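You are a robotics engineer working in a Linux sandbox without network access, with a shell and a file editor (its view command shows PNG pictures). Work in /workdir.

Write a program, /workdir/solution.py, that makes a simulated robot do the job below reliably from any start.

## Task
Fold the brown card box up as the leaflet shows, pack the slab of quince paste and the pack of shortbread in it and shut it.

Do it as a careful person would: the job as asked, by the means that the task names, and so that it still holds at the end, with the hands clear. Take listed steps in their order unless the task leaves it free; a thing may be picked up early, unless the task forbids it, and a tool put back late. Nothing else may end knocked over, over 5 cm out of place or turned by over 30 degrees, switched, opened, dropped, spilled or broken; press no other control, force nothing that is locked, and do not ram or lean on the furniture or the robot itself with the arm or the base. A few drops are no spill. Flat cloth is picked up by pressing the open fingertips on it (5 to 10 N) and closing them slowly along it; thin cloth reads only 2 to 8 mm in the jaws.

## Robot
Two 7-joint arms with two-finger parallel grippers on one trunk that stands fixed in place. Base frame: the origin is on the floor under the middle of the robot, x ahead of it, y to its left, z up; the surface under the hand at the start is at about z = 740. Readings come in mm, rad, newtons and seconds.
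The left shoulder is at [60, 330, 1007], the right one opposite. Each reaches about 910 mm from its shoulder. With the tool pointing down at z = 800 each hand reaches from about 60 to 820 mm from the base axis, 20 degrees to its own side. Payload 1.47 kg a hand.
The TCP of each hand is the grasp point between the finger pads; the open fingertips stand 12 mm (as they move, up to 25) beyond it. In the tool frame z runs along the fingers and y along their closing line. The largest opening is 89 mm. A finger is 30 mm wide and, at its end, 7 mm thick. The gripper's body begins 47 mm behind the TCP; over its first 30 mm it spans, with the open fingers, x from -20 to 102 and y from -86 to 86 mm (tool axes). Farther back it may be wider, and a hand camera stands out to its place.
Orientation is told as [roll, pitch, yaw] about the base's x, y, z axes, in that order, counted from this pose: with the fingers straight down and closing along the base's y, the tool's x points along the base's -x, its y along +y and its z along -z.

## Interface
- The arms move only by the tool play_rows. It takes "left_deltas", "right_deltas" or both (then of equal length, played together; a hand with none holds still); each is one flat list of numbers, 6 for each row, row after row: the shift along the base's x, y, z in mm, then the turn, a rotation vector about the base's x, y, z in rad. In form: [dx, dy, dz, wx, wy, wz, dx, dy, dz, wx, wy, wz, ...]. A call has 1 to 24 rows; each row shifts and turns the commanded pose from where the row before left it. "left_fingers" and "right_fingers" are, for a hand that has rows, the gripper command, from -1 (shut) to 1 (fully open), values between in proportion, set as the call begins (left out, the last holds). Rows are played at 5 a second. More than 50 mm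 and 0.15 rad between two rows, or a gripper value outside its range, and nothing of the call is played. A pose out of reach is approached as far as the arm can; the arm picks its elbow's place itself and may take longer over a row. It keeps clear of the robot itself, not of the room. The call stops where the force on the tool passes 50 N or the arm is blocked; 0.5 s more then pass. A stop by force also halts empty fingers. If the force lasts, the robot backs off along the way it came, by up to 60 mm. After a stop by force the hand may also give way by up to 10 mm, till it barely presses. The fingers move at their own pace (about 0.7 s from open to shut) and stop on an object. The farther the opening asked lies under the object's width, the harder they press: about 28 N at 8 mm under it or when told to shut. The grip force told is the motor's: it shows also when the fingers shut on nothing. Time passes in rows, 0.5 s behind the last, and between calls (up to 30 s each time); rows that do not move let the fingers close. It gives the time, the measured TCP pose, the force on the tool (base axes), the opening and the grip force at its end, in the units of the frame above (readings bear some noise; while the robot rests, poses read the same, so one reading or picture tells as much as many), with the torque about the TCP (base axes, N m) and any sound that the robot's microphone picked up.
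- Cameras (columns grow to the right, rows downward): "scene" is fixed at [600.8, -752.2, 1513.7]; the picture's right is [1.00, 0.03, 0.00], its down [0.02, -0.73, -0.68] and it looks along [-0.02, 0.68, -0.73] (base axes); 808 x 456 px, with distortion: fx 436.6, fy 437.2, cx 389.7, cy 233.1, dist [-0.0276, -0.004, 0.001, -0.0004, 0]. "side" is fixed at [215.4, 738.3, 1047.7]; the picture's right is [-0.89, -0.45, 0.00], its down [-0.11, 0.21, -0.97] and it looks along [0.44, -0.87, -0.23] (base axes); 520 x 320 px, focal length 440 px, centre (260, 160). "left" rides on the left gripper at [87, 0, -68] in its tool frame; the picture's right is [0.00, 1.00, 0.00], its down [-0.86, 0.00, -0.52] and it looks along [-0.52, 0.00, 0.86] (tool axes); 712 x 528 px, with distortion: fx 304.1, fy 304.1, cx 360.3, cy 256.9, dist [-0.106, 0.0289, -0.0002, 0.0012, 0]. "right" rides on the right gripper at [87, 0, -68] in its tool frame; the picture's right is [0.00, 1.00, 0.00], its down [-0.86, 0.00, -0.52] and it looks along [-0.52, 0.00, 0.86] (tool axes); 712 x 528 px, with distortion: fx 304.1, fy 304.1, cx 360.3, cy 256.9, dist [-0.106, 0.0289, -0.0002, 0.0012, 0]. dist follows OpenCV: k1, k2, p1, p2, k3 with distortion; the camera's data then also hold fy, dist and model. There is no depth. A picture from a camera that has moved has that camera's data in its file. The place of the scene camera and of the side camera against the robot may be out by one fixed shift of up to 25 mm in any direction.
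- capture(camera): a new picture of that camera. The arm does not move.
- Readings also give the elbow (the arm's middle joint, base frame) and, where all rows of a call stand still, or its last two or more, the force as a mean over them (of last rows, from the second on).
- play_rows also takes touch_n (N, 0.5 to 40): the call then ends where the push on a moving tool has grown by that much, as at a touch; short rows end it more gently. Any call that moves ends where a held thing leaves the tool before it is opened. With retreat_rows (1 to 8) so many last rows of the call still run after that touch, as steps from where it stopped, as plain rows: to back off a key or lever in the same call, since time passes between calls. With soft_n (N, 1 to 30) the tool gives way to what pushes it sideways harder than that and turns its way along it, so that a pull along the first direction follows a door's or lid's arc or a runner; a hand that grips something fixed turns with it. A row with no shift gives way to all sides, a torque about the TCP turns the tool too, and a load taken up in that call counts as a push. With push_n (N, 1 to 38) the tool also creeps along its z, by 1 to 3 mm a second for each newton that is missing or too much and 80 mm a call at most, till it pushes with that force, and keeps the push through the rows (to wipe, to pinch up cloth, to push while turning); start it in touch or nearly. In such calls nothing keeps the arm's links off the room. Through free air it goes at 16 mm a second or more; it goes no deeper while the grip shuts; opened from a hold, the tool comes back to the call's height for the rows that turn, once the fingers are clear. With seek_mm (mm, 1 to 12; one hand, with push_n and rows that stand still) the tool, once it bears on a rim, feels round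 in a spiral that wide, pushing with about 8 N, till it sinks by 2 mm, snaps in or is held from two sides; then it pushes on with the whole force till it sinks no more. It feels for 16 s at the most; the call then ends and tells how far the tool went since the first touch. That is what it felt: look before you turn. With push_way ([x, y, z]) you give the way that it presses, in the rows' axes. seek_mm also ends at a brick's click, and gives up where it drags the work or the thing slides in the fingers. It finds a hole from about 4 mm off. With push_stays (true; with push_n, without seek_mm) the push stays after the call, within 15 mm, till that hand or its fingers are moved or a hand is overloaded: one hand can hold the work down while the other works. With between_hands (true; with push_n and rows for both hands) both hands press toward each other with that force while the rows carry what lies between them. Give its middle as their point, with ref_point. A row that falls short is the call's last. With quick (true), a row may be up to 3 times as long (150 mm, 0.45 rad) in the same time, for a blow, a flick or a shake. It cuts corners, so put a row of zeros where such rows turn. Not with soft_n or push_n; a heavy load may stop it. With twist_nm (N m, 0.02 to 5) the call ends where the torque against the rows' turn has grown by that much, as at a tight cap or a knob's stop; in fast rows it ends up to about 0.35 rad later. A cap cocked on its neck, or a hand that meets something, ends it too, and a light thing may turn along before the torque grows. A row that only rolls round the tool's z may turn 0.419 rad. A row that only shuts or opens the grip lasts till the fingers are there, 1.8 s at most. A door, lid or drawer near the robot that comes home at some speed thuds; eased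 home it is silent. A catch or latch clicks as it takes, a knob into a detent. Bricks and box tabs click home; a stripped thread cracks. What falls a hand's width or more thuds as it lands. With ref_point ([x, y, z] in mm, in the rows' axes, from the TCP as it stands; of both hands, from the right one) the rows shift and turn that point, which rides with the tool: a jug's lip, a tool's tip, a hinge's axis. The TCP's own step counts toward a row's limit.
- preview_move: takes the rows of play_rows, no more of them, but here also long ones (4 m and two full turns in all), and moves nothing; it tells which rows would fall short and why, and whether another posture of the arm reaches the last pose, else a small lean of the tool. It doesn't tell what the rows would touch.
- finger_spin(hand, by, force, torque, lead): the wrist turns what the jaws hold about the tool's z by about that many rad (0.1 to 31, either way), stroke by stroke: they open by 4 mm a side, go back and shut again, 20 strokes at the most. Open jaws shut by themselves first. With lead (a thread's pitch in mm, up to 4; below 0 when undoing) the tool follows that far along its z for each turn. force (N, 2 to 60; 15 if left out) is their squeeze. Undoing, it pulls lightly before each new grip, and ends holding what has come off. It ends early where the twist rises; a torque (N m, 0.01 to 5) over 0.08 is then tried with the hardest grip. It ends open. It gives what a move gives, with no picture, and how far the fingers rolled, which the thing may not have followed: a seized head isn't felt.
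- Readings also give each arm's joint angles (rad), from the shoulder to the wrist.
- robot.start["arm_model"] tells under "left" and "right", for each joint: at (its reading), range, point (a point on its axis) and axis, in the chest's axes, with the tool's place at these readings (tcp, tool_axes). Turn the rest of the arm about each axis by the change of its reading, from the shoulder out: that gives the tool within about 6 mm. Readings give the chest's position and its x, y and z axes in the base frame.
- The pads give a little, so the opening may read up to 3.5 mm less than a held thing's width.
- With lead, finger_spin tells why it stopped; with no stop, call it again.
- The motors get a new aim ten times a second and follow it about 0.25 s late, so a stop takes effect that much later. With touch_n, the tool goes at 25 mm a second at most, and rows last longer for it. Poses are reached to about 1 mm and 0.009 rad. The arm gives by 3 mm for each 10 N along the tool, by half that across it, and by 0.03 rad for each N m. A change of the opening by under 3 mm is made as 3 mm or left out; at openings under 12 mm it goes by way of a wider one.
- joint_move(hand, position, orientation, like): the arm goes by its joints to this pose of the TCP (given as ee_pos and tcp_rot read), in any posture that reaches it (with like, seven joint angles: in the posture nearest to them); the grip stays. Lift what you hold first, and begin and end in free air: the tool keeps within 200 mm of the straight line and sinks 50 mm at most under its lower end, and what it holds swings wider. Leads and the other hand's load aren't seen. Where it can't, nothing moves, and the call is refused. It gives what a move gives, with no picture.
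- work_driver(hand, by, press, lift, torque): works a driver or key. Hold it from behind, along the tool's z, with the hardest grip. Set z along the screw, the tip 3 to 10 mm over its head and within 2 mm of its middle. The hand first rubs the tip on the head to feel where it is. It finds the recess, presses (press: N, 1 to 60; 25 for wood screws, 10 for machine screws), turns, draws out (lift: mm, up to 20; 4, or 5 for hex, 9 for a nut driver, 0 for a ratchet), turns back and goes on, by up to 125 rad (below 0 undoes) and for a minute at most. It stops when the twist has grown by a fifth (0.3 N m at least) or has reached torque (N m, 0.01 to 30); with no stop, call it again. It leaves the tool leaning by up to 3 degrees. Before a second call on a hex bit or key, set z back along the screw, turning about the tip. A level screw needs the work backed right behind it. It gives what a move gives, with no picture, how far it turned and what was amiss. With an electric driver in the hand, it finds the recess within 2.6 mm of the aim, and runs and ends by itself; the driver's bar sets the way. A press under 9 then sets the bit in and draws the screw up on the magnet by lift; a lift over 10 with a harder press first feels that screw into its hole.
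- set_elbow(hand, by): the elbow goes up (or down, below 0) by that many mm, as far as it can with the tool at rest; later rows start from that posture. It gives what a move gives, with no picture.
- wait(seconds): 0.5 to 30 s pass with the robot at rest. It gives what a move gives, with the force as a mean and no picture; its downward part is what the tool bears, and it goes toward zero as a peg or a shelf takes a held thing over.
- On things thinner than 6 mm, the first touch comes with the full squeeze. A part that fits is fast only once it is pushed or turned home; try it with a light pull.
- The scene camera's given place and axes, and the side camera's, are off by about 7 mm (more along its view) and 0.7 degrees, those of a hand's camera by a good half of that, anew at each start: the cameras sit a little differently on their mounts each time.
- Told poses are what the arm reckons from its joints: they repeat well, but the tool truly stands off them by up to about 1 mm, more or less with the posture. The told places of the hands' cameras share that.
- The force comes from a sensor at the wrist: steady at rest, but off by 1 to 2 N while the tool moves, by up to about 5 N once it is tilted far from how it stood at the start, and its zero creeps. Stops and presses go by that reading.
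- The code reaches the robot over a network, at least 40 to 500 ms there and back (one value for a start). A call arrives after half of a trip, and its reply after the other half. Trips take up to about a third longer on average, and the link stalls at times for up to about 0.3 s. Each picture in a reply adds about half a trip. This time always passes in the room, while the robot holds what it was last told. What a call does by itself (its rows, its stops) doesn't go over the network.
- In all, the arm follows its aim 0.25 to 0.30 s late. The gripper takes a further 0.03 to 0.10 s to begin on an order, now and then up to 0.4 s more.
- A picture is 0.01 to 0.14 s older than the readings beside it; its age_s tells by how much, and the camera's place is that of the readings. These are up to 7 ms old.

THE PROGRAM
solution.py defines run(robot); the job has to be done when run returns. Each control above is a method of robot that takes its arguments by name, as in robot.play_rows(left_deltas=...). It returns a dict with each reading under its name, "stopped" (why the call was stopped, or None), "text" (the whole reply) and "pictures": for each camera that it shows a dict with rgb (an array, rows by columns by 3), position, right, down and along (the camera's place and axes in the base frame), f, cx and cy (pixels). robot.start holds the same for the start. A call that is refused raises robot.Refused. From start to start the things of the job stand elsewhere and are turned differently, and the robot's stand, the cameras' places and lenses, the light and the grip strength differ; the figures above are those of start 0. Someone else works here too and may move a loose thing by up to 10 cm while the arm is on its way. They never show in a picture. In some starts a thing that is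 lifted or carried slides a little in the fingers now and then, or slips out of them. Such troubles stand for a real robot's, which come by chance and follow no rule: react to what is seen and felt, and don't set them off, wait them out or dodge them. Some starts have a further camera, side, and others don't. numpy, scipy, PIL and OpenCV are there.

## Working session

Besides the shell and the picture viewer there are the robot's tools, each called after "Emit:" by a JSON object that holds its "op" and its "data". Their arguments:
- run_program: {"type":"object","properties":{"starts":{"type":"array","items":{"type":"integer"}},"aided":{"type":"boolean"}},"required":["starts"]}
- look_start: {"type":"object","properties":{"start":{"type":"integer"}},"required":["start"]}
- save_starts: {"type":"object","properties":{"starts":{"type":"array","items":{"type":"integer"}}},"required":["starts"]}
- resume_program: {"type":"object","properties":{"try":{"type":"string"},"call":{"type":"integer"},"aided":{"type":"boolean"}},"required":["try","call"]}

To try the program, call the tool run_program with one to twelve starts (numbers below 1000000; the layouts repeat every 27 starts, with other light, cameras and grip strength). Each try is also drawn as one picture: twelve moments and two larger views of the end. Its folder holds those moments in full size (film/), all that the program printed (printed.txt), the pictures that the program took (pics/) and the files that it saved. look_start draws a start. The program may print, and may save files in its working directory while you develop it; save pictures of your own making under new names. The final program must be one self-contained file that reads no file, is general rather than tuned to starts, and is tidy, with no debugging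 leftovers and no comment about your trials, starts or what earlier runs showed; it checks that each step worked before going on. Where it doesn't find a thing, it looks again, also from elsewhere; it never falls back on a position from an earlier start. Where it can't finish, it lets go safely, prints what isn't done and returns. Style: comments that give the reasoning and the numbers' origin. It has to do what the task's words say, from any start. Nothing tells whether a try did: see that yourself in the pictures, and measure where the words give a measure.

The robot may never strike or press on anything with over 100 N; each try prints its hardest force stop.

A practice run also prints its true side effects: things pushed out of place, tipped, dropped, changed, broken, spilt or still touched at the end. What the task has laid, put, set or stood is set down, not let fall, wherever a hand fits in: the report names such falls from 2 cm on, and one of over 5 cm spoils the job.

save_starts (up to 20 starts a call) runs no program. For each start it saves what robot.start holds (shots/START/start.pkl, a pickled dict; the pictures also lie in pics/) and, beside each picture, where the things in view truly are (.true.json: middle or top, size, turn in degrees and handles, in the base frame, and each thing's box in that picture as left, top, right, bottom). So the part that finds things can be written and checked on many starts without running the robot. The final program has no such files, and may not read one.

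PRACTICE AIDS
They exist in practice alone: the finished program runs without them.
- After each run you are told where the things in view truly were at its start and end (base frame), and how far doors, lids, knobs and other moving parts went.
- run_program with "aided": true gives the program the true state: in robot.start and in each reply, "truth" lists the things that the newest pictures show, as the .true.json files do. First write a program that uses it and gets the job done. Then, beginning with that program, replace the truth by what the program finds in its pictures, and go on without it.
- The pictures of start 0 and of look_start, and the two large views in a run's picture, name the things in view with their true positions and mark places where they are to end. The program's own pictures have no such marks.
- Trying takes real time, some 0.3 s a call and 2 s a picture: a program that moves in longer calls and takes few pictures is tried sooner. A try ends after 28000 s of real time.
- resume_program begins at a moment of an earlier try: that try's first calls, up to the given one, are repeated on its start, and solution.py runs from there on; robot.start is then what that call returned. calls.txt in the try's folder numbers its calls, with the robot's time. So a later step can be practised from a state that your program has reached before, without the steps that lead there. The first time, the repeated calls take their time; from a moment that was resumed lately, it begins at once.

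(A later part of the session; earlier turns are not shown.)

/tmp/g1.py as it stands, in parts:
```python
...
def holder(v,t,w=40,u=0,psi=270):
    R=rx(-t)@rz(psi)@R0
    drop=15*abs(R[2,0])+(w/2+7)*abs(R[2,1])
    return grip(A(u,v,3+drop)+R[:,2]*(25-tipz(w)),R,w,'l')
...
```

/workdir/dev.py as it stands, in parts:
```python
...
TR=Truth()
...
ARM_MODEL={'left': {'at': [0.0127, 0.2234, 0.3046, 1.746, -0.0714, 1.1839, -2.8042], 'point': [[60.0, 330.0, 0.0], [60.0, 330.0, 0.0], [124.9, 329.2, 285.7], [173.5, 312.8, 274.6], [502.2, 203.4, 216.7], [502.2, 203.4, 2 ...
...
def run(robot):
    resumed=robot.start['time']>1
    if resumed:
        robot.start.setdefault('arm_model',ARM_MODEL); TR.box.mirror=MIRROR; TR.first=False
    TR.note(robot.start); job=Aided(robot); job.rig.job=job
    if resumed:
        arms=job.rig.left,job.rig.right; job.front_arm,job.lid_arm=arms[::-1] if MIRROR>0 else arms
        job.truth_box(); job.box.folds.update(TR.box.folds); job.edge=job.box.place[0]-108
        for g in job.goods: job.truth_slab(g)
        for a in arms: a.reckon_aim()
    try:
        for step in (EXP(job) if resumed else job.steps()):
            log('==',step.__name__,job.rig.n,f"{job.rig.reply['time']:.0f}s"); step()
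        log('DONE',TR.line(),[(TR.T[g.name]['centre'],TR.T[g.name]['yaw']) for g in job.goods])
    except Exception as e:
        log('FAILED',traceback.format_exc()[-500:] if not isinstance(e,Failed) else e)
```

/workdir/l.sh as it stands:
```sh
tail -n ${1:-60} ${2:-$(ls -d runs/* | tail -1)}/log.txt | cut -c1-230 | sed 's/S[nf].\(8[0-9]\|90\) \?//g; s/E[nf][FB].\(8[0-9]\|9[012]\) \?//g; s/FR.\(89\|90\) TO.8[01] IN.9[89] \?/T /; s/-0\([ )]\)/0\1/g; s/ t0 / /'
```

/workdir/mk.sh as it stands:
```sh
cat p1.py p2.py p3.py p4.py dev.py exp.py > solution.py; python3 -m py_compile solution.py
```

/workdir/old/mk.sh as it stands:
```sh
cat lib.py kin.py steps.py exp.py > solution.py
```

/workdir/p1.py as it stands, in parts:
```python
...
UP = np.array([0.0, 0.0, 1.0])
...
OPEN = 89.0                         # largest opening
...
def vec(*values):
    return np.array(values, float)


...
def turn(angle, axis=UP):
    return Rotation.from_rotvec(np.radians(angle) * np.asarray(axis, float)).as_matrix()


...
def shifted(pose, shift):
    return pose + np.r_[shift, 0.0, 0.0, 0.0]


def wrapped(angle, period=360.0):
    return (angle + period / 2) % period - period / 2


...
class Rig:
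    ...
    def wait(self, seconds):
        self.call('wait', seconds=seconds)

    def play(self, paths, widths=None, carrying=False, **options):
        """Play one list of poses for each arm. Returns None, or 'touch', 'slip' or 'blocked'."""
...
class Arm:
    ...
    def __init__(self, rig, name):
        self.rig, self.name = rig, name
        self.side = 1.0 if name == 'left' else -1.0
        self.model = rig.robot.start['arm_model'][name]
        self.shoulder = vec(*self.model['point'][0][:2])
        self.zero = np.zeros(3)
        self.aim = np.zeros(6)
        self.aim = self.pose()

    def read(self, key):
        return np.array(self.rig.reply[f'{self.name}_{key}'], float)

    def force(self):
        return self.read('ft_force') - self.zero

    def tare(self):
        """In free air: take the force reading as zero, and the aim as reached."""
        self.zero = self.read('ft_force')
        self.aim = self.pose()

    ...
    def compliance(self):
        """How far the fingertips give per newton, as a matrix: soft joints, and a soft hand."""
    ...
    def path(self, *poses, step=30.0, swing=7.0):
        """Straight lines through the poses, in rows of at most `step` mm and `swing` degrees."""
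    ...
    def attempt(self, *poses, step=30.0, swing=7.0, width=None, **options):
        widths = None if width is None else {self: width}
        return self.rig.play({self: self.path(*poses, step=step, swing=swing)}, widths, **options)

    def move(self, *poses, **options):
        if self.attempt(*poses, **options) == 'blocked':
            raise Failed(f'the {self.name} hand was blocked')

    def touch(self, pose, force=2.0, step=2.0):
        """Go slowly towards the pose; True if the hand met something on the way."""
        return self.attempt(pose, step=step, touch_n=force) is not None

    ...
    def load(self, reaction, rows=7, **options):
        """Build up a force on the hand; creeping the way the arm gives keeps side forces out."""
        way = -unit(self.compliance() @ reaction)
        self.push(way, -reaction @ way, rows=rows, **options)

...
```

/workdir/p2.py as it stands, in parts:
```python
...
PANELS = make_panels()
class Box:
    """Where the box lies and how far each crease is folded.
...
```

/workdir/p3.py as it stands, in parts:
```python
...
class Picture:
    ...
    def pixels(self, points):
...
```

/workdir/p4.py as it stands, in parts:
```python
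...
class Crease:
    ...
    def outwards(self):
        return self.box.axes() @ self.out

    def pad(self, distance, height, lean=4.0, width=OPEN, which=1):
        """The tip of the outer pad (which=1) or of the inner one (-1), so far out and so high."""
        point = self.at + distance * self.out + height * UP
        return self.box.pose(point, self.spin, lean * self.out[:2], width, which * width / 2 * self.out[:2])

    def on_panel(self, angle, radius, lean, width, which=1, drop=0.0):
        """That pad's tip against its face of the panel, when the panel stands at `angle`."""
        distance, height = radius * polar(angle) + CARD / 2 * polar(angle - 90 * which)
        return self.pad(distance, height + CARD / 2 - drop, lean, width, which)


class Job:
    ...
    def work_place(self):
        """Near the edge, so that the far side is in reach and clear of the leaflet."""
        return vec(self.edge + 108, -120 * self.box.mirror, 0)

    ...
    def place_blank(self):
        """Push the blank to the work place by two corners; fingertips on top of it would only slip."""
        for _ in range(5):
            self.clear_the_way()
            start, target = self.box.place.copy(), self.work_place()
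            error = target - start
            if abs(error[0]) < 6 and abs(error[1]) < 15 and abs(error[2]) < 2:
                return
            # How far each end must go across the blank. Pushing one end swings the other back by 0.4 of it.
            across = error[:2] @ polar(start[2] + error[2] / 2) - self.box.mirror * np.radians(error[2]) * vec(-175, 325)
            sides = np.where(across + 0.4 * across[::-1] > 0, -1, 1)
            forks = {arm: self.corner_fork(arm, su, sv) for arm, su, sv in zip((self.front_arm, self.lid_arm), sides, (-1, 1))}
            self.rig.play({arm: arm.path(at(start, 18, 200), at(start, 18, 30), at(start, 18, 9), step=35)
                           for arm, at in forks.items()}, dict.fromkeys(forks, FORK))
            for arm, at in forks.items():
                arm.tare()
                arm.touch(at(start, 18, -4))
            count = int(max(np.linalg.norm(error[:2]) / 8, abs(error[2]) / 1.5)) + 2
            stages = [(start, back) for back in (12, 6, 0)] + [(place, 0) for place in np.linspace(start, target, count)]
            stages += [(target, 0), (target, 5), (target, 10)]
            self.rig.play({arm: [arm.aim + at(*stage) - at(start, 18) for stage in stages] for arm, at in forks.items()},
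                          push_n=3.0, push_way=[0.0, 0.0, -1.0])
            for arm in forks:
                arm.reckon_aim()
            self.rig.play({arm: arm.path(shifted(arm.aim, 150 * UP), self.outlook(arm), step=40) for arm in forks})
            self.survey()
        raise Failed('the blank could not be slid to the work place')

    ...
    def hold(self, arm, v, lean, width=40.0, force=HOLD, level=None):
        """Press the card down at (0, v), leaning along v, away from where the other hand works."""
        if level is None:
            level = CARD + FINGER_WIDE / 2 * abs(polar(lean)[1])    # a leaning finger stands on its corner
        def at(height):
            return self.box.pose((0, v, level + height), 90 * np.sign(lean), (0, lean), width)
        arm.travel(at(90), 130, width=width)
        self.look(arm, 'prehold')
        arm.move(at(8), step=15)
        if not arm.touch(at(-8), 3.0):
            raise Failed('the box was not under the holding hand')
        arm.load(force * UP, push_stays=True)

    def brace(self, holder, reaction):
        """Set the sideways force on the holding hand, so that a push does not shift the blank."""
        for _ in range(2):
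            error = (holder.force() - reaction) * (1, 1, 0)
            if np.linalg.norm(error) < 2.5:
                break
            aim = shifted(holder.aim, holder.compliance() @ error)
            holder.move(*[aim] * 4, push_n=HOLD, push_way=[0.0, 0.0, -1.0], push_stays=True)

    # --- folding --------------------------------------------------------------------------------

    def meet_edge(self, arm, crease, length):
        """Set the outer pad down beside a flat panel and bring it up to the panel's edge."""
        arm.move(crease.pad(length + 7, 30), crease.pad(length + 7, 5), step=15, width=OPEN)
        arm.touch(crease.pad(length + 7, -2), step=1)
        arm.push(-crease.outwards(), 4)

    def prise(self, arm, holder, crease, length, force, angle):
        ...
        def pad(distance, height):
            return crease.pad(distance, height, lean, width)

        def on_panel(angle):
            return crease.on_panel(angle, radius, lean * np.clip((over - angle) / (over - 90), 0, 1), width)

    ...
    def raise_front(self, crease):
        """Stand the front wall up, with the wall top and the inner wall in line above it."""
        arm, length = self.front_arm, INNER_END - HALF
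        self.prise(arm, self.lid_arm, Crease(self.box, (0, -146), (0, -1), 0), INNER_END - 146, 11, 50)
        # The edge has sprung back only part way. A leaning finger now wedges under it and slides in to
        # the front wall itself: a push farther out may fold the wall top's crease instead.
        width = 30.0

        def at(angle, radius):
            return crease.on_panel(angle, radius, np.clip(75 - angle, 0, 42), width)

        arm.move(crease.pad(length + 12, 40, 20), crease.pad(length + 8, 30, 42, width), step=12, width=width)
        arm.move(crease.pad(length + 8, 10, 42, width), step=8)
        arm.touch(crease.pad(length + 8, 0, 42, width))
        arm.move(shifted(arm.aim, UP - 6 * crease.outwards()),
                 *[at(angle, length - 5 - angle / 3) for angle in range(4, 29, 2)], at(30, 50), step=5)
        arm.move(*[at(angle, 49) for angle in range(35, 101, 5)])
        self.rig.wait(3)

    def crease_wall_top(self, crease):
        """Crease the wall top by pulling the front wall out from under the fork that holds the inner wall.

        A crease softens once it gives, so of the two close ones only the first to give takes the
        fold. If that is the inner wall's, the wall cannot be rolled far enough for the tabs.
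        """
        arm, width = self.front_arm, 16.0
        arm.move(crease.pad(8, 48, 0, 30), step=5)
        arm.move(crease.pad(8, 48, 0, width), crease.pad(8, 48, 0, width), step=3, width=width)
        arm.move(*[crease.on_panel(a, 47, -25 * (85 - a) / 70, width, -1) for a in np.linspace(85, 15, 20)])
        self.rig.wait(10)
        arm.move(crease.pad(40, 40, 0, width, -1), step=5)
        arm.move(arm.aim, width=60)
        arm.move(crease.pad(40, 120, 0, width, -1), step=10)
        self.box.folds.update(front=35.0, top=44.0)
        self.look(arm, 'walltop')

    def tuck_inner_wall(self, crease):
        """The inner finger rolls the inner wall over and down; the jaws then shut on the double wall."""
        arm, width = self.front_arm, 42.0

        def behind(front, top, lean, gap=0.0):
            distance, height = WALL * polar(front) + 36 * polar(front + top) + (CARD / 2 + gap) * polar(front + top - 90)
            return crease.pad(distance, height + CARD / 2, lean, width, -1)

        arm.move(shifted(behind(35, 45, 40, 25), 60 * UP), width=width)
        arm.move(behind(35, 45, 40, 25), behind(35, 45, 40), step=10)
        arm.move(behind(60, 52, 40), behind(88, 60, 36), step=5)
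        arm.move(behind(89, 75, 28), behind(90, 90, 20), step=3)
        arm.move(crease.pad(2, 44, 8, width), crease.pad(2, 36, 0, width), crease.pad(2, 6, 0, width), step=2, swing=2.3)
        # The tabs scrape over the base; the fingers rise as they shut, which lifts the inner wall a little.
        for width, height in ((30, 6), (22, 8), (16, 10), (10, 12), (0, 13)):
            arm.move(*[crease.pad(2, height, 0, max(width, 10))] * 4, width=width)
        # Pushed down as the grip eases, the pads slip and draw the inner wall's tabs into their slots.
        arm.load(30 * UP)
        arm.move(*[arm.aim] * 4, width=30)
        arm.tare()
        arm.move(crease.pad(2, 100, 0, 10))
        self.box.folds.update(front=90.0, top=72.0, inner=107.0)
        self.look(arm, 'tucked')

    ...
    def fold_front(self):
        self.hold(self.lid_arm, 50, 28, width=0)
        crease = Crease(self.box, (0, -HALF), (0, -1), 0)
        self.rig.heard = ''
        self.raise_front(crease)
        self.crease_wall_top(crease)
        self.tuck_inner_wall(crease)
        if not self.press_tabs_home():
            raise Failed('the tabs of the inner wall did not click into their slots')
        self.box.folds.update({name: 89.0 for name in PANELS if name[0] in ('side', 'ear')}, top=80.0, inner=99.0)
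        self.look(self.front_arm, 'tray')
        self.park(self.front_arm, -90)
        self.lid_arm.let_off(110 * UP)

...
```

```bash
cd /workdir && echo 12; sh l.sh 900 runs/048_start12 | grep "tuck_inner" | cut -d' ' -f1,3-; echo 7;  sh l.sh 900 runs/048_start7 | grep "tuck_inner"| cut -d' ' -f1,3-; echo 14;  sh l.sh 900 runs/048_start14 | grep "tuck_inner\|press_tabs"| cut -d' ' -f1,3-; echo 23; sh l.sh 900 runs/048_start23 | sed -n '/== fold_front/,/crease_wall/p' | cut -d' ' -f1,3-
```

```text
12
165 Hf(0 2 34) F(0 -180 109) f(-1 1 1) w42  
166 Hf(0 2 35) F(0 -155 54) f(0 1 1) w42  | 563 -117 0 FR=40 TO=44 IN=3 
167 Hf(-1 2 35) F(0 -75 64) f(-1 0 2) w42  | 563 -117 0 FR=88 TO=56 IN=5 EnF=93 EfF=96 
168 Hf(-1 2 35) F(1 -70 54) f(-4 -1 8) w43  | 563 -117 0 FR=91 TO=62 IN=22 EnF=99 EfF=104 
169 Hf(-1 2 35) F(3 -69 16) f(1 -4 8) w44  | 563 -117 0 FR=90 TO=62 IN=92 
170 Hf(-1 2 35) F(0 -68 5) f(2 -3 1) w42 LEFT | 563 -117 0 FR=88 TO=65 IN=77 
171 Hf(-1 3 35) F(0 -68 5) f(0 -3 0) w42  | 563 -117 0 FR=88 TO=65 IN=77 
172 Hf(-1 2 35) F(0 -74 5) f(0 -3 0) w30  | 563 -117 0 FR=89 TO=62 IN=95 
173 Hf(-1 2 35) F(0 -78 7) f(-1 -2 -2) w22  | 563 -117 0 FR=89 TO=63 IN=103 
174 Hf(-1 2 35) F(0 -81 9) f(0 -2 -2) w14 LEFT | 563 -117 0 FR=90 TO=64 IN=110 
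175 Hf(-1 2 35) F(0 -81 9) f(0 -3 -3) w15  | 563 -117 0 FR=90 TO=64 IN=109 
176 Hf(-1 2 36) F(0 -83 11) f(2 -2 -2) w9  | 563 -117 0 t1 FR=90 TO=67 IN=113 
177 Hf(-1 2 36) F(0 -83 11) f(3 0 -5) w9  | 562 -117 0 t1 FR=90 TO=67 IN=113 
178 Hf(0 2 34) F(0 -84 8) f(4 0 26) w9  | 562 -117 0 FR=90 TO=68 IN=112 
179 Hf(1 1 34) F(0 -84 8) f(1 1 1) w30  | 562 -117 0 FR=89 TO=66 IN=101 
180 Hf(1 1 34) F(-13 -87 80) f(-1 -1 -1) w30  | 562 -117 0 FR=51 TO=44 IN=66 
7
176 Hf(1 2 36) F(1 -180 110) f(1 0 0) w42  
177 Hf(1 2 36) F(0 -155 53) f(0 -1 0) w42  | 559 -117 0 FR=40 TO=45 
178 Hf(0 2 36) F(0 -76 64) f(1 -2 1) w42  | 559 -117 0 FR=87 TO=56 IN=4 EnF=94 EfF=96 
179 Hf(0 2 36) F(0 -69 55) f(-4 -1 8) w43  | 559 -117 0 FR=91 TO=50 IN=33 EnF=99 EfF=102 
180 Hf(-1 3 36) F(2 -69 17) f(-3 -5 13) w45  | 559 -117 0 FR=89 TO=58 IN=94 
181 Hf(-1 3 36) F(1 -68 6) f(1 -1 2) w42  | 559 -117 0 FR=88 TO=67 IN=78 
182 Hf(-1 3 36) F(0 -73 6) f(0 2 0) w30  | 559 -117 0 FR=89 TO=62 IN=94 
183 Hf(-1 3 36) F(0 -77 6) f(0 2 0) w21 LEFT | 559 -117 0 FR=89 TO=62 IN=104 
184 Hf(-1 3 36) F(0 -77 6) f(-1 1 0) w21  | 559 -117 0 FR=89 TO=63 IN=104 
185 Hf(-1 0 2) F(2 -82 10) f(1 2 1) w17 STOP stopped in row 4 (left hand): the force on the tool passed its limit at 50 N (the readings are from after the stop); the | 559 -119 0 FR=89 TO=67 IN=104 En
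14
168 F(0 -180 109) f(0 0 0) w42 Hf(0 3 36)  
169 F(0 -154 53) f(0 -1 1) w42 Hf(1 2 35)  | 559 118 0 FR=40 TO=45 Sf=79 
170 F(0 -77 64) f(0 -2 1) w42 Hf(1 2 35)  | 559 118 0 FR=87 TO=57 IN=4 Sf=79 EfF=96 
171 F(0 -70 55) f(-3 -2 10) w43 Hf(0 3 35)  | 559 118 0 FR=91 TO=53 IN=30 EnF=99 EfF=104 
172 F(0 -69 11) f(1 0 2) w42 Hf(-1 4 36)  | 559 118 0 FR=88 TO=76 IN=66 
173 F(-1 -69 5) f(1 0 1) w42 Hf(-1 4 35)  | 559 118 0 FR=88 TO=76 IN=66 
174 F(-1 -74 5) f(-1 2 0) w30 Hf(-1 4 36)  | 559 118 0 FR=88 TO=72 IN=85 
175 F(0 -78 7) f(-1 2 -4) w21 Hf(-1 4 36)  | 560 118 0 FR=89 TO=73 IN=94 
176 F(1 -81 10) f(1 2 -1) w16 Hf(-1 3 35)  | 560 118 0 FR=89 TO=72 IN=100 
177 F(0 -83 10) f(3 3 -4) w11 Hf(-1 3 35)  | 559 119 0 FR=90 TO=70 IN=108 
178 F(0 -85 10) f(2 1 -6) w9 Hf(-1 3 35)  | 559 119 0 FR=90 TO=72 IN=109 
179 F(-1 -85 9) f(4 2 25) w9 Hf(0 2 34)  | 559 119 0 FR=90 TO=74 IN=107 
180 F(-1 -85 8) f(0 0 0) w30 Hf(-1 2 35)  | 559 119 0 FR=90 TO=74 IN=105 
181 F(-11 -86 83) f(0 0 0) w30 Hf(-1 2 35)  
183 F(-5 -82 63) f(0 0 0) w0 Hf(0 2 35)  
184 F(-4 -81 60) f(0 0 0) w0 Hf(-1 2 35) TOUCH 
185 F(-3 -81 58) f(1 0 12) w0 Hf(0 2 35) heard: click, click  | 559 119 0 T 
186 F(-4 -82 117) f(0 0 0) w0 Hf(0 2 35)  
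23
== 122 325s
123 H(1 51 99) f(0 0 0) w0  | 460 117 0 
  look prehold | 460 117 0 
125 H(0 50 17) f(0 0 0) w0  
126 H(0 49 9) f(0 0 0) w0 TOUCH | 460 118 0 
127 H(0 50 9) f(-1 0 36) w0  | 460 118 0 
128 F(0 -163 80) f(0 0 0) w89 Hf(0 0 36)  
129 H(0 50 9) f(2 6 36) w0  | 460 118 0 
  look preprise | 460 118 0 
131 F(0 -163 -4) f(0 0 0) w89 Hf(1 6 36)  
132 F(0 -162 -9) f(0 0 0) w89 Hf(2 5 36) TOUCH 
133 F(0 -156 -9) f(1 -4 0) w89 Hf(2 6 36)  
134 F(0 -156 -9) f(1 -10 0) w89 Hf(2 6 36)  
135 F(0 -140 34) f(0 -8 3) w89 Hf(2 6 36)  | 460 118 0 FR=3 TO=25 IN=15 
136 F(0 -160 34) f(0 0 0) w89 Hf(1 6 36)  | 460 118 0 TO=6 
137 H(-1 50 9) f(-1 2 37) w0  
  look prised | 460 118 0 TO=6 
139 F(0 -196 40) f(0 0 0) w30 Hf(-1 2 37)  
140 F(1 -197 21) f(0 0 0) w30 Hf(-1 2 37)  
141 F(0 -198 14) f(0 0 0) w30 Hf(-1 2 37) TOUCH 
142 F(1 -130 40) f(1 -2 2) w32 Hf(-1 2 37)  | 460 118 0 TO=84 IN=11 
143 F(1 -121 36) f(0 -3 3) w34 Hf(-1 2 37)  | 460 118 0 TO=97 IN=10 
144 F(0 -108 44) f(1 -2 2) w30 Hf(-1 3 38) LEFT | 460 118 0 TO=113 IN=10 
145 F(0 -64 50) f(0 0 0) w28 Hf(-1 2 37)  | 460 118 0 TO=61 
146 Hf(-1 2 37)  
147 F(0 -80 48) f(0 0 0) w28 Hf(-1 2 37)  
```

```bash
cd /workdir && sh l.sh 900 runs/048_start26 | sed -n '17,26p;48,80p' | cut -c1-170; grep -h "blocked\|50 N" runs/048_start26/calls.txt runs/048_start7/calls.txt | cut -c1-400
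```

```text
16 clear_the_way:506 H(22 507 370) f(0 0 0) w89  
   survey 510.0 636 -243 16 1.0 [ 772. -604.   26.] [643. 336. -50.]
19 place_blank:537 H(-80 362 8) f(0 0 1) w43 F(88 -214 11) f(0 0 0) w43  
20 place_blank:541 F(88 -214 1) f(0 0 1) w43 TOUCH 
21 place_blank:541 H(-81 363 -5) f(0 0 0) w43  
22 place_blank:545 H(12 470 -20) f(-38 -20 0) w77 F(40 -100 2) f(0 -1 3) w43  | 614 -132 2 
23 place_blank:549 H(2 470 -12) f(-18 -1 15) w49 F(38 -98 9) f(1 0 0) w43 STOP stopped in row 2 (left hand): the force on the tool passed its limit at 50 N (the readings 
   survey 510.0 613 -142 5 1.0 [ 772. -604.   26.] [643. 336. -50.]
26 place_blank:537 H(-67 367 49) f(0 0 0) w41 F(44 -196 34) f(0 0 0) w43 LEFT | 613 -144 5 
27 place_blank:537 H(-80 362 8) f(0 0 0) w41 F(-88 -214 8) f(0 0 0) w43  
48 park:563 F(-21 -309 199) f(0 0 -1) w88  
49 hold:573 H(0 44 99) f(0 0 -1) w40  
   look prehold | 620 -122 0 
51 hold:575 H(0 45 17) f(0 0 0) w40  
52 hold:576 H(0 45 9) f(0 0 1) w40 TOUCH | 621 -122 0 
53 hold:578 H(-1 45 8) f(-1 -1 34) w43  
54 prise:600 Hf(-2 0 36) F(103 -45 81) f(0 0 0) w88  
55 brace:587 H(-1 45 8) f(-6 0 37) w43  
   look preprise | 621 -122 0 
57 meet_edge:593 Hf(-6 0 37) F(104 -45 -5) f(0 0 0) w88  
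58 meet_edge:594 Hf(-6 0 37) F(105 -45 -9) f(0 -1 1) w89 TOUCH 
59 meet_edge:595 Hf(-6 0 37) F(97 -45 -9) f(0 0 1) w89  
60 prise:605 Hf(-6 0 37) F(96 -45 -10) f(13 -1 2) w89  
61 prise:607 Hf(-7 0 37) F(81 -46 25) f(10 -1 3) w89  | 619 -122 0 Sf=40
62 prise:609 Hf(-7 0 38) F(100 -45 25) f(0 0 0) w88  | 619 -122 0 Sf=15
63 brace:587 H(-3 45 7) f(-3 1 36) w44  
   look prised | 619 -122 0 Sf=15
65 fold_up:628 Hf(-4 1 37) F(113 -44 34) f(0 1 0) w35 right hand out of reach, approached as far as the arm can: row 2 (row 2: the arm is stretched; short by 8.0 mm and 0
66 fold_up:629 Hf(-4 1 36) F(112 -45 32) f(0 0 1) w35 right hand out of reach, approached as far as the arm can: row 1 (row 1: the arm is stretched; short by 8.0 mm and 0
67 fold_up:631 Hf(-4 1 36) F(111 -47 32) f(0 0 0) w35 right hand out of reach, approached as far as the arm can: row 1 (row 1: the arm is stretched; short by 7.0 mm and 0
68 fold_up:633 Hf(-3 0 36) F(38 -45 29) f(0 0 0) w35  
69 fold_up:634 Hf(-4 1 36) F(37 -45 28) f(0 0 0) w35  
70 fold_up:635 Hf(-3 0 36)  | 620 -123 0 Sf=15
71 fold_up:637 Hf(-4 0 36) F(89 -45 42) f(0 0 0) w35  
72 fold_up:639 Hf(-3 0 36) F(89 -45 109) f(0 0 0) w35  
   look folded | 620 -123 0 Sf=15
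74 prise:600 Hf(-4 1 36) F(-103 -44 81) f(0 0 0) w89  
75 brace:587 H(-3 45 9) f(0 1 4) w40 STOP stopped in row 4 (left hand): the arm was blocked; the commanded pose is now the measured one | 619 -123 0 Sf=15
FAILED the left hand was blocked
```

```bash
cd /workdir && python - <<'E'
s=open('p4.py').read()
a=s.index("        # The edge has sprung back only part way"); b=s.index("    def crease_wall_top")
s=s[:a]+'''        # The edge has sprung back only part way, so a second stroke has the pad well below it.
        self.meet_edge(arm, crease, length)
        start, out = arm.aim, crease.outwards()
        arm.move(*[shifted(start, z * UP - out * (length - np.sqrt((length - min(4, z / 10)) ** 2 - (z + 4) ** 2)))
                   for z in range(4, 65, 4)])

        # A leaning finger slides in to the front wall itself: a push farther out would fold the wall top.
        def at(angle, radius, width=30.0):
            return crease.on_panel(angle, radius, np.clip(80 - angle, 0, 42), width)

        arm.move(*[crease.pad(distance, 64, lean) for distance, lean in zip(np.linspace(82, 76, 7), np.linspace(8, 42, 7))],
                 at(38, 75, OPEN), step=5)
        arm.move(at(38, 72), step=8, width=30)
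        arm.move(at(38, 49), *[at(angle, 49) for angle in range(40, 96, 5)], step=7)
        self.rig.wait(3)

'''+s[b:]
s=s.replace("""-25 * (85 - a) / 70, width, -1) for a in np.linspace(85, 15, 20)])""","""-25 * min(1, (85 - a) / 70), width, -1) for a in np.linspace(85, 1, 24)])""")
s=s.replace("arm.move(crease.pad(40, 40, 0, width, -1), step=5)","arm.move(crease.pad(42, 35, 0, width, -1), step=5)")
a=s.index("        for width, height in ((30, 6)"); b=s.index("        arm.move(crease.pad(2, 100, 0, 10))")
s=s[:a]+'''        for width, height in ((30, 7), (22, 10), (16, 13), (10, 13), (0, 12)):
            arm.move(*[crease.pad(2, height, 0, max(width, 10))] * 4, width=width)
        # Pushed down as the grip eases, the pads slip and draw the inner wall's tabs into their slots.
        arm.move(shifted(arm.aim, -arm.compliance() @ (28 * UP)), step=3)
        arm.move(*[arm.aim] * 4, width=30)
'''+s[b:]
s=s.replace("""        self.hold(self.lid_arm, 50, 28, width=0)
""","""        self.hold(self.lid_arm, 50, 28, width=0, force=28)
""")
a=s.index("    def brace("); b=s.index("    # --- folding")
s=s[:a]+'''    def brace(self, holder, reaction):
        """Set the sideways force on the holding hand, so that a push does not shift the blank."""
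        for _ in range(3):
            error = holder.force() - reaction
            if np.linalg.norm(error[:2]) < 2.5 and error[2] > 0.8 * holder.press:
                break
            aim = shifted(holder.aim, holder.compliance() @ (error * (1, 1, 0)))
            holder.attempt(*[aim] * 4, push_n=holder.press, push_way=[0.0, 0.0, -1.0], push_stays=True)

'''+s[b:]
s=s.replace("        arm.load(force * UP, push_stays=True)\n","        arm.press = force\n        arm.load(force * UP, push_stays=True)\n")
# placing without the force-led push
a=s.index("            for arm, at in forks.items():\n                arm.tare()"); b=s.index("            self.rig.play({arm: arm.path(shifted(arm.aim, 150 * UP)")
s=s[:a]+'''            for arm, at in forks.items():
                arm.tare()
                # Just clear of the table. A corner may overhang it, and then the hand has nothing to touch.
                arm.move(shifted(arm.aim, 0.6 * UP) if arm.touch(at(start, 18, -3)) else at(start, 18, 1.3))
            count = int(max(np.linalg.norm(error[:2]) / 8, abs(error[2]) / 1.5)) + 2
            stages = [(start, back) for back in (12, 6, 0)] + [(place, 0) for place in np.linspace(start, target, count)]
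            stages += [(target, 0), (target, 5), (target, 10)]
            self.rig.play({arm: [arm.aim + at(*stage) - at(start, 18) for stage in stages] for arm, at in forks.items()},
                          touch_n=8.0)
'''+s[b:]
s=s.replace("return vec(self.edge + 108, -120 * self.box.mirror, 0)","return vec(np.clip(585, self.edge + 90, self.edge + 108), -120 * self.box.mirror, 0)")
open('p4.py','w').write(s)
s=open('p1.py').read()
s=s.replace("        self.zero = np.zeros(3)\n","        self.zero = np.zeros(3)\n        self.press = 0.0        # the force with which the hand is to hold the box down\n")
open('p1.py','w').write(s)
E
cat > exp.py <<'E'

MIRROR=None
def EXP(s):
    s.lid_arm.aim[3]=wrapped(s.lid_arm.aim[3]); 
    return [s.fold_front]
E
python - <<'E'
s=open('/workdir/dev.py').read()
s=s.replace("robot.start.setdefault('arm_model',ARM_MODEL); TR.box.mirror=MIRROR; TR.first=False","""robot.start.setdefault('arm_model',ARM_MODEL); TR.first=False
        t=robot.start['truth']; t=t['things'] if isinstance(t,dict) else t
        MIRROR=TR.box.mirror=-float(np.sign([x for x in t if x['name']=='brown card box'][0]['centre'][1]))""")
open('/workdir/dev.py','w').write(s)
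E
sh mk.sh && echo ok; grep "== fold_front" runs/048_*/log.txt
```

```text
ok
runs/048_start12/log.txt:== fold_front 132 341s
runs/048_start14/log.txt:== fold_front 136 361s
runs/048_start23/log.txt:== fold_front 122 325s
runs/048_start24/log.txt:== fold_front 144 393s
runs/048_start7/log.txt:== fold_front 144 354s
```

Emit:
{"op": "resume_program", "data": {"try": "048_start23", "call": 122, "aided": true}}

```text
start 23: the program ran to its end; ended at 442 s after 54 calls; force stops 0; side effects: none; picture: runs/049_start23/film.png
truly, at the start (base frame, mm): brown card box middle [508.0, 46.0, 741.0], turned -165.0 degrees; slab of quince paste middle [621.0, -382.0, 748.0], turned 33.0 degrees; brown card box inside top [508.0, 45.0, 743.0], turned -165.0 degrees; pack of shortbread middle [504.0, 468.0, 748.0], turned -66.0 degrees; brown card box inner wall middle [462.0, 216.0, 741.0], turned to -0.0 degrees (shut 90.0, open 0.0); brown card box wall top middle [470.0, 186.0, 741.0], turned to -0.0 degrees (shut 90.0, open 0.0); brown card box front wall middle [478.0, 156.0, 741.0], turned to -0.0 degrees (shut 90.0, open 0.0); brown card box right lid wing middle [468.0, -200.0, 741.0], turned to 0.0 degrees (shut 90.0, open 0.0); brown card box right back ear middle [428.0, -92.0, 741.0], turned to 0.0 degrees (shut 90.0, open 0.0); brown card box right front ear middle [368.0, 125.0, 741.0], turned to -0.0 degrees (shut 90.0, open 0.0); brown card box left front ear middle [588.0, 185.0, 741.0], turned to -0.0 degrees (shut 90.0, open 0.0); brown card box lid middle [567.0, -169.0, 741.0], turned to 0.0 degrees (shut 90.0, open 0.0); brown card box back wall middle [538.0, -64.0, 741.0], turned to -0.0 degrees (shut 90.0, open 0.0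); brown card box right side middle [398.0, 16.0, 741.0], turned to 0.0 degrees (shut 90.0, open 0.0); brown card box lid flap middle [594.0, -270.0, 741.0], turned to 0.0 degrees (shut 90.0, open 0.0); brown card box left side middle [618.0, 76.0, 741.0], turned to -0.0 degrees (shut 90.0, open 0.0)
truly, at the end (base frame, mm): brown card box middle [460.0, 118.0, 741.0], turned 180.0 degrees; slab of quince paste middle [621.0, -382.0, 748.0], turned 33.0 degrees; brown card box inside top [460.0, 116.0, 743.0], turned 180.0 degrees; pack of shortbread middle [504.0, 468.0, 748.0], turned -66.0 degrees; brown card box left back ear middle [517.0, 33.0, 770.0], turned to 88.3 degrees (shut 90.0, open 0.0); brown card box right back ear middle [401.0, 33.0, 770.0], turned to 87.1 degrees (shut 90.0, open 0.0); brown card box back wall middle [459.0, 3.0, 742.0], turned to 0.2 degrees (shut 90.0, open 0.0); brown card box left side middle [547.0, 117.0, 769.0], turned to 88.9 degrees (shut 90.0, open 0.0); brown card box right side middle [373.0, 118.0, 769.0], turned to 89.0 degrees (shut 90.0, open 0.0); brown card box wall top middle [460.0, 201.0, 797.0], turned to 80.5 degrees (shut 90.0, open 0.0); brown card box inner wall middle [460.0, 197.0, 770.0], turned to 98.7 degrees (shut 90.0, open 0.0); brown card box front wall middle [460.0, 205.0, 769.0], turned to 89.6 degrees (shut 90.0, open 0.0); brown card box left front ear middle [518.0, 201.0, 770.0], turned to 89.6 degrees (shut 90.0, open 0.0); brown card box right front ear middle [402.0, 201.0, 770.0], turned to 89.6 degrees (shut 90.0, open 0.0); brown card box lid middle [458.0, -106.0, 742.0], turned to -0.2 degrees (shut 90.0, open 0.0); brown card box left lid wing middle [562.0, -109.0, 742.0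], turned to 0.2 degrees (shut 90.0, open 0.0)
truly, parts that move: brown card box inner wall turns from 90 (shut) to 0 (open) degrees: -0 at the start, -0.7 to 109.3 on the way, 98.7 at the end; brown card box wall top turns from 90 (shut) to 0 (open) degrees: -0 at the start, -0 to 96.4 on the way, 80.5 at the end; brown card box front wall turns from 90 (shut) to 0 (open) degrees: -0 at the start, -0 to 92.4 on the way, 89.6 at the end; brown card box right lid wing turns from 90 (shut) to 0 (open) degrees: 0 at the start, 0 to 0.2 on the way, 0.2 at the end; brown card box right back ear turns from 90 (shut) to 0 (open) degrees: 0 at the start, -6.9 to 150 on the way, 87.1 at the end; brown card box right front ear turns from 90 (shut) to 0 (open) degrees: -0 at the start, -6.9 to 143.6 on the way, 89.6 at the end; brown card box left front ear turns from 90 (shut) to 0 (open) degrees: -0 at the start, -5.2 to 143.4 on the way, 89.6 at the end; brown card box lid turns from 90 (shut) to 0 (open) degrees: 0 at the start, -0.5 to 1.3 on the way, -0.2 at the end
```

```bash
cd /workdir; sh l.sh 70 | cut -d' ' -f1,3- | sed 's/Hf([^)]*) *//'
```

```text
== 0 325s
1 H(1 48 99) f(-1 -1 0) w0  | 460 117 0 
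  look prehold | 460 117 0 
3 H(-1 51 16) f(0 0 0) w0  
4 H(1 51 9) f(0 0 0) w0 TOUCH | 460 118 0 
5 H(1 51 9) f(0 0 28) w0  
6 F(-1 -163 81) f(0 0 0) w89 
7 H(1 51 9) f(1 6 28) w0  
  look preprise | 460 118 0 
9 F(0 -162 -4) f(0 0 0) w89 
10 F(1 -161 -9) f(0 0 0) w89 TOUCH 
11 F(1 -156 -9) f(1 -4 0) w89 
12 F(1 -156 -9) f(0 -11 0) w89 
13 F(1 -140 33) f(-1 -8 3) w89 | 460 118 0 FR=3 TO=26 IN=15 
14 F(0 -160 33) f(0 0 0) w89 | 460 118 0 TO=6 
15 H(0 51 9) f(0 2 28) w0  | 460 118 0 TO=6 
  look prised | 460 118 0 TO=6 
17 F(1 -162 -5) f(0 0 0) w89 
18 F(0 -162 -9) f(0 0 0) w89 TOUCH | 460 118 0 TO=6 
19 F(0 -155 -9) f(-1 -3 1) w89 
20 F(0 -127 55) f(0 -3 0) w89 | 460 118 0 FR=21 TO=24 IN=12 
21 F(1 -107 67) f(0 -3 -1) w89 | 460 118 0 FR=31 TO=18 IN=6 
22 F(0 -134 55) f(0 0 -1) w30 | 460 118 0 FR=35 TO=12 
23 F(0 -70 50) f(-1 -6 1) w30 | 460 118 0 FR=92 TO=10 EnF=102 EfF=102 
24 Ff(-2 -5 1) | 460 118 0 FR=92 TO=10 EnF=104 EfF=104 
25 F(1 -80 48) f(0 -1 0) w30 | 460 118 0 FR=83 TO=10 
26 F(0 -86 48) f(0 -2 0) w16 
27 F(0 -141 10) f(0 -2 4) w16 | 460 118 0 TO=91 IN=11 
28 Ff(0 -2 3) | 460 118 0 TO=94 IN=10 
29 F(-1 -135 35) f(0 0 0) w16 | 460 118 0 FR=26 TO=55 
30 F(0 -136 36) f(0 -1 0) w60 | 460 118 0 FR=24 TO=54 
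31 F(-1 -135 121) f(0 0 0) w60 
  look walltop | 460 118 0 FR=24 TO=54 
33 F(0 -179 109) f(0 0 0) w42 
34 F(0 -155 53) f(0 -1 0) w42 | 460 118 0 FR=30 TO=60 
35 F(0 -76 64) f(0 -3 1) w42 | 460 118 0 FR=82 TO=66 IN=3 
36 F(1 -69 53) f(-1 1 8) w43 | 460 118 0 FR=89 TO=75 IN=11 EnF=105 EfF=106 
37 F(0 -68 12) f(0 -1 3) w41 | 460 118 0 FR=89 TO=96 IN=47 
38 F(0 -68 5) f(1 0 1) w41 | 460 118 0 FR=89 TO=96 IN=47 
39 F(-1 -74 5) f(0 2 0) w30 | 460 118 0 FR=89 TO=96 IN=62 
40 F(0 -78 9) f(0 2 -5) w21 | 460 118 0 t1 FR=89 TO=73 IN=94 
41 F(0 -81 13) f(0 -1 0) w16 LEFT | 460 118 0 FR=90 TO=70 IN=109 
42 F(0 -80 13) f(0 0 0) w16 
43 F(0 -83 14) f(0 0 0) w11 
44 F(0 -84 14) f(-2 0 4) w9 | 460 118 0 FR=90 TO=71 IN=109 
45 F(0 -84 10) f(2 1 23) w9 heard: click, click  | 460 118 0 FR=90 TO=80 IN=100 
46 F(0 -84 10) f(0 0 0) w30 | 460 118 0 T 
47 F(-5 -86 93) f(0 0 0) w30 
  look tucked | 460 118 0 T 
49 F(-2 -82 66) f(0 0 0) w0 
50 F(-1 -81 59) f(0 0 0) w0 TOUCH 
51 F(-2 -81 118) f(0 0 -1) w0 
  look tray | 460 118 0 T 
53 F(-20 -310 201) f(0 0 0) w0 
54 H(0 51 119) f(0 0 0) w0  
DONE 460 118 0 T [([621.0, -382.0, 748.0], 33.0), ([504.0, 468.0, 748.0], -66.0)]
```

```bash
cd /workdir
cat mont.py; ls runs/048_start14/pics | head -8; ls runs/048_start14/pics/*.png | wc -l; python - <<'E'
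import json
for i,l in enumerate(open('/workdir/runs/048_start14/meta.jsonl')):
    m=json.loads(l); print(i,m['cam'][0],m['tag'],end=' | ')
E
```

```text
import sys,glob
from PIL import Image,ImageDraw
# mont.py out ncols width files...
out,nc,w=sys.argv[1],int(sys.argv[2]),int(sys.argv[3]); fs=sys.argv[4:]
ims=[Image.open(f).convert('RGB') for f in fs]
ims=[i.resize((w,round(w*i.height/i.width)),Image.LANCZOS) for i in ims]
h=max(i.height for i in ims); nr=-(-len(ims)//nc)
W=Image.new('RGB',(w*nc,h*nr))
for k,(i,f) in enumerate(zip(ims,fs)):
    ImageDraw.Draw(i).text((3,3),f.split('/')[1][:18]+' '+f.split('/')[-1],fill=(255,255,0)); W.paste(i,(w*(k%nc),h*(k//nc)))
W.save(out)
000_left.json
000_left.png
000_right.json
000_right.png
000_scene.json
000_scene.png
000_side.json
000_side.png
65
0 l survey | 1 r survey | 2 l slab | 3 l slab | 4 l survey | 5 r survey | 6 l survey | 7 r survey | 8 r calib | 9 r calib | 10 r calib | 11 l calib | 12 l calib | 13 l calib | 14 r prehold | 15 l preprise | 16 l prised | 17 l folded | 18 l preprise | 19 l prised | 20 l folded | 21 r prehold | 22 l preear | 23 l ear | 24 l preear | 25 l ear | 26 l preear | 27 l ear | 28 l preear | 29 l ear | 30 r prehold | 31 l preprise | 32 l prised | 33 l walltop | 34 l tucked | 35 l tray | 36 l prehold | 37 r preprise | 38 r prised | 39 r folded | 40 r preprise | 41 r prised | 42 r folded | 43 r preprise | 44 r prised | 45 r folded | 46 l prehold | 47 r prepinch | 48 r backwall | 49 r slab | 50 r slab | 51 r inhand | 52 r placed | 53 l slab | 54 l slab | 55 l inhand | 56 l placed | 57 l prehold | 58 r preshut | 59 r shut | 60 l shut | 
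```

```bash
cd /workdir && python mont.py m.png 5 390 $(ls runs/048_start14/pics/*.png | tail -n +5 | sed -n '7,36p')
```

```text
(no output)
```

View /workdir/m.png

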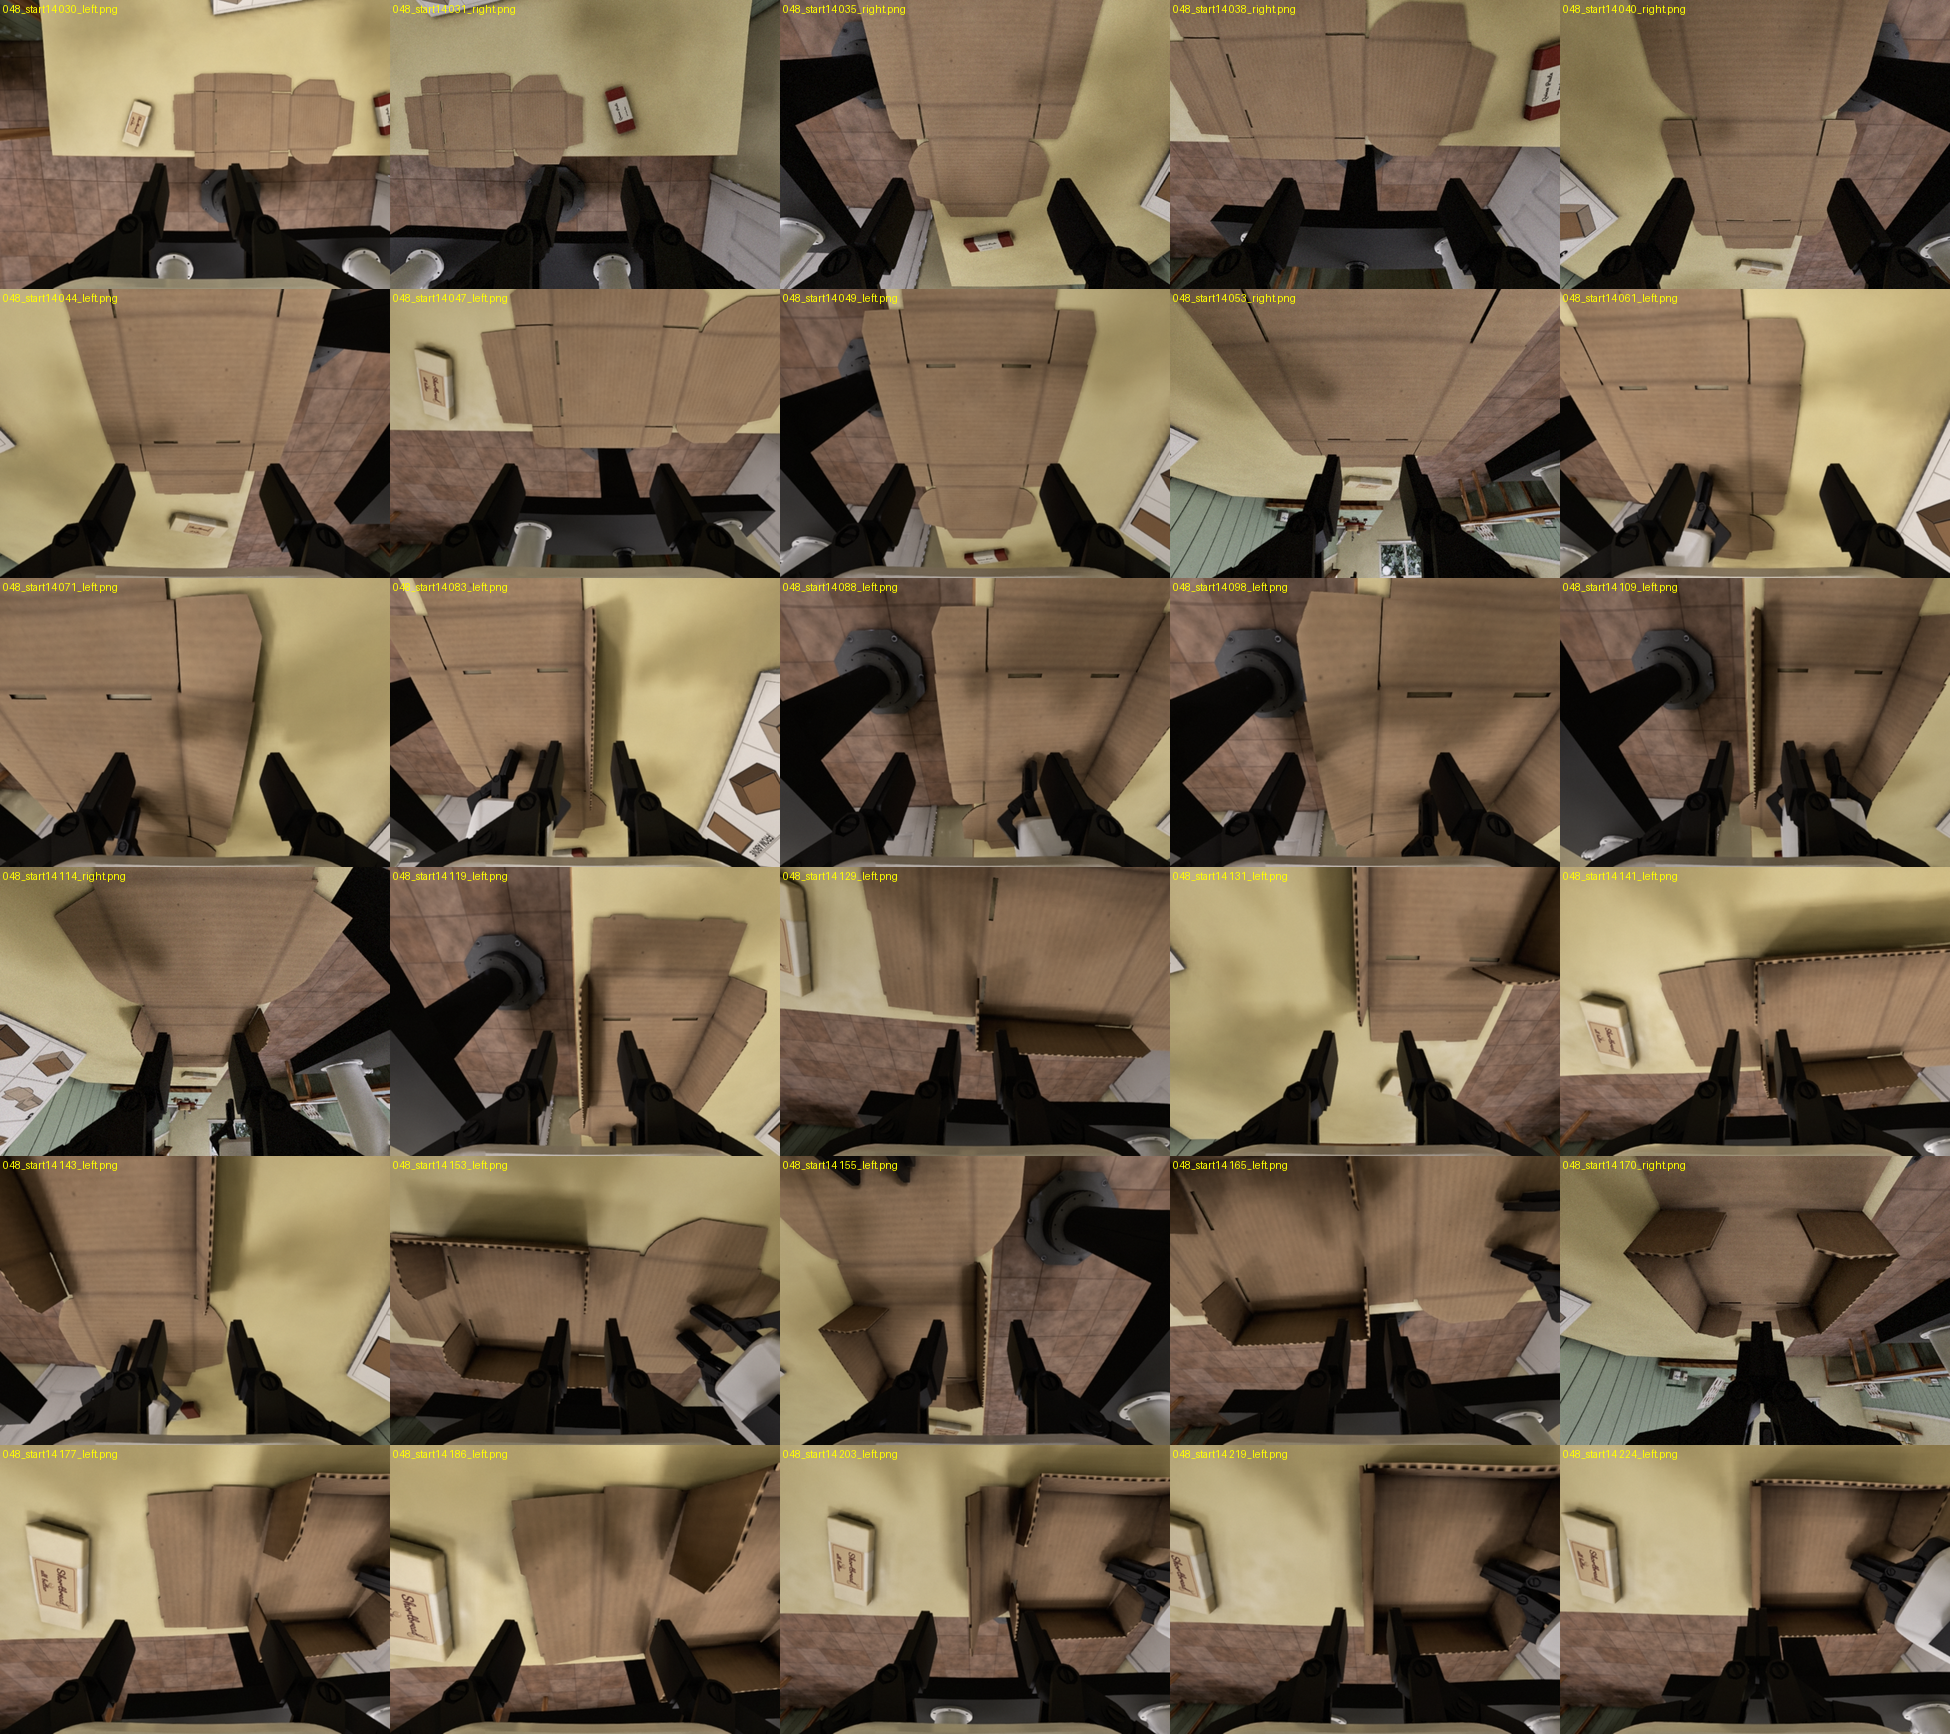

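```bash
cd /workdir && cat > data.py <<'E'
import json,glob,numpy as np,cv2
from PIL import Image
exec(open('p1.py').read()+open('p2.py').read()+open('p3.py').read())
def pics(run):
    fs=[f for f in sorted(glob.glob(f'{run}/pics/*.png')) if '/000_' not in f]
    ms=[json.loads(l) for l in open(f'{run}/meta.jsonl')]
    fs=fs[len(fs)-len(ms):] if len(fs)>len(ms) else fs
    for f,m in zip(fs,ms):
        m['file']=f; yield m
def data(m):
    d=json.load(open(m['file'][:-3]+'json')); d['rgb']=np.array(Image.open(m['file']).convert('RGB')); return d
def tbox(m):
    b=Box(m['place'],m['mirror']); b.folds=dict(zip(PANELS,m['folds'])); return b
E
python - <<'E'
from data import *
ims=[]
for run in sorted(glob.glob('runs/048_*')+glob.glob('runs/042_*')):
    seen=set()
    for m in pics(run):
        for k,t in m['T'].items():
            if k[:4] in('slab','pack') and (k,m['tag']) not in seen and m['tag'] in('survey','slab') and (m['cam']=='left')==(k[0]=='p'):
                seen.add((k,m['tag'])); d=data(m); P=Picture(d)
                a,b=np.meshgrid(np.arange(-80,80,.8),np.arange(-45,45,.8))
                pts=np.dstack([a,b,0*a])@turn(t['yaw']).T+(*t['centre'][:2],757)
                ims.append(cv2.remap(d['rgb'],P.pixels(pts).astype(np.float32),None,cv2.INTER_LINEAR))
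while len(ims)%6: ims.append(0*ims[0])
Image.fromarray(np.vstack([np.hstack(ims[i:i+6]) for i in range(0,len(ims),6)])).save('m.png')
print({k:v for k,v in d.items() if k!='rgb'})
E
```

```text
{'position': [807.7, 307.2, 922.2], 'right': [0.0002, -1.0, 0.0015], 'down': [-0.8551, 0.0006, 0.5184], 'along': [-0.5184, -0.0014, -0.8551], 'f': 304.1, 'cx': 360.3, 'cy': 256.9, 'fy': 304.1, 'dist': [-0.106, 0.0289, -0.0002, 0.0012, 0], 'model': 'radial', 'age_s': 0.029}
```

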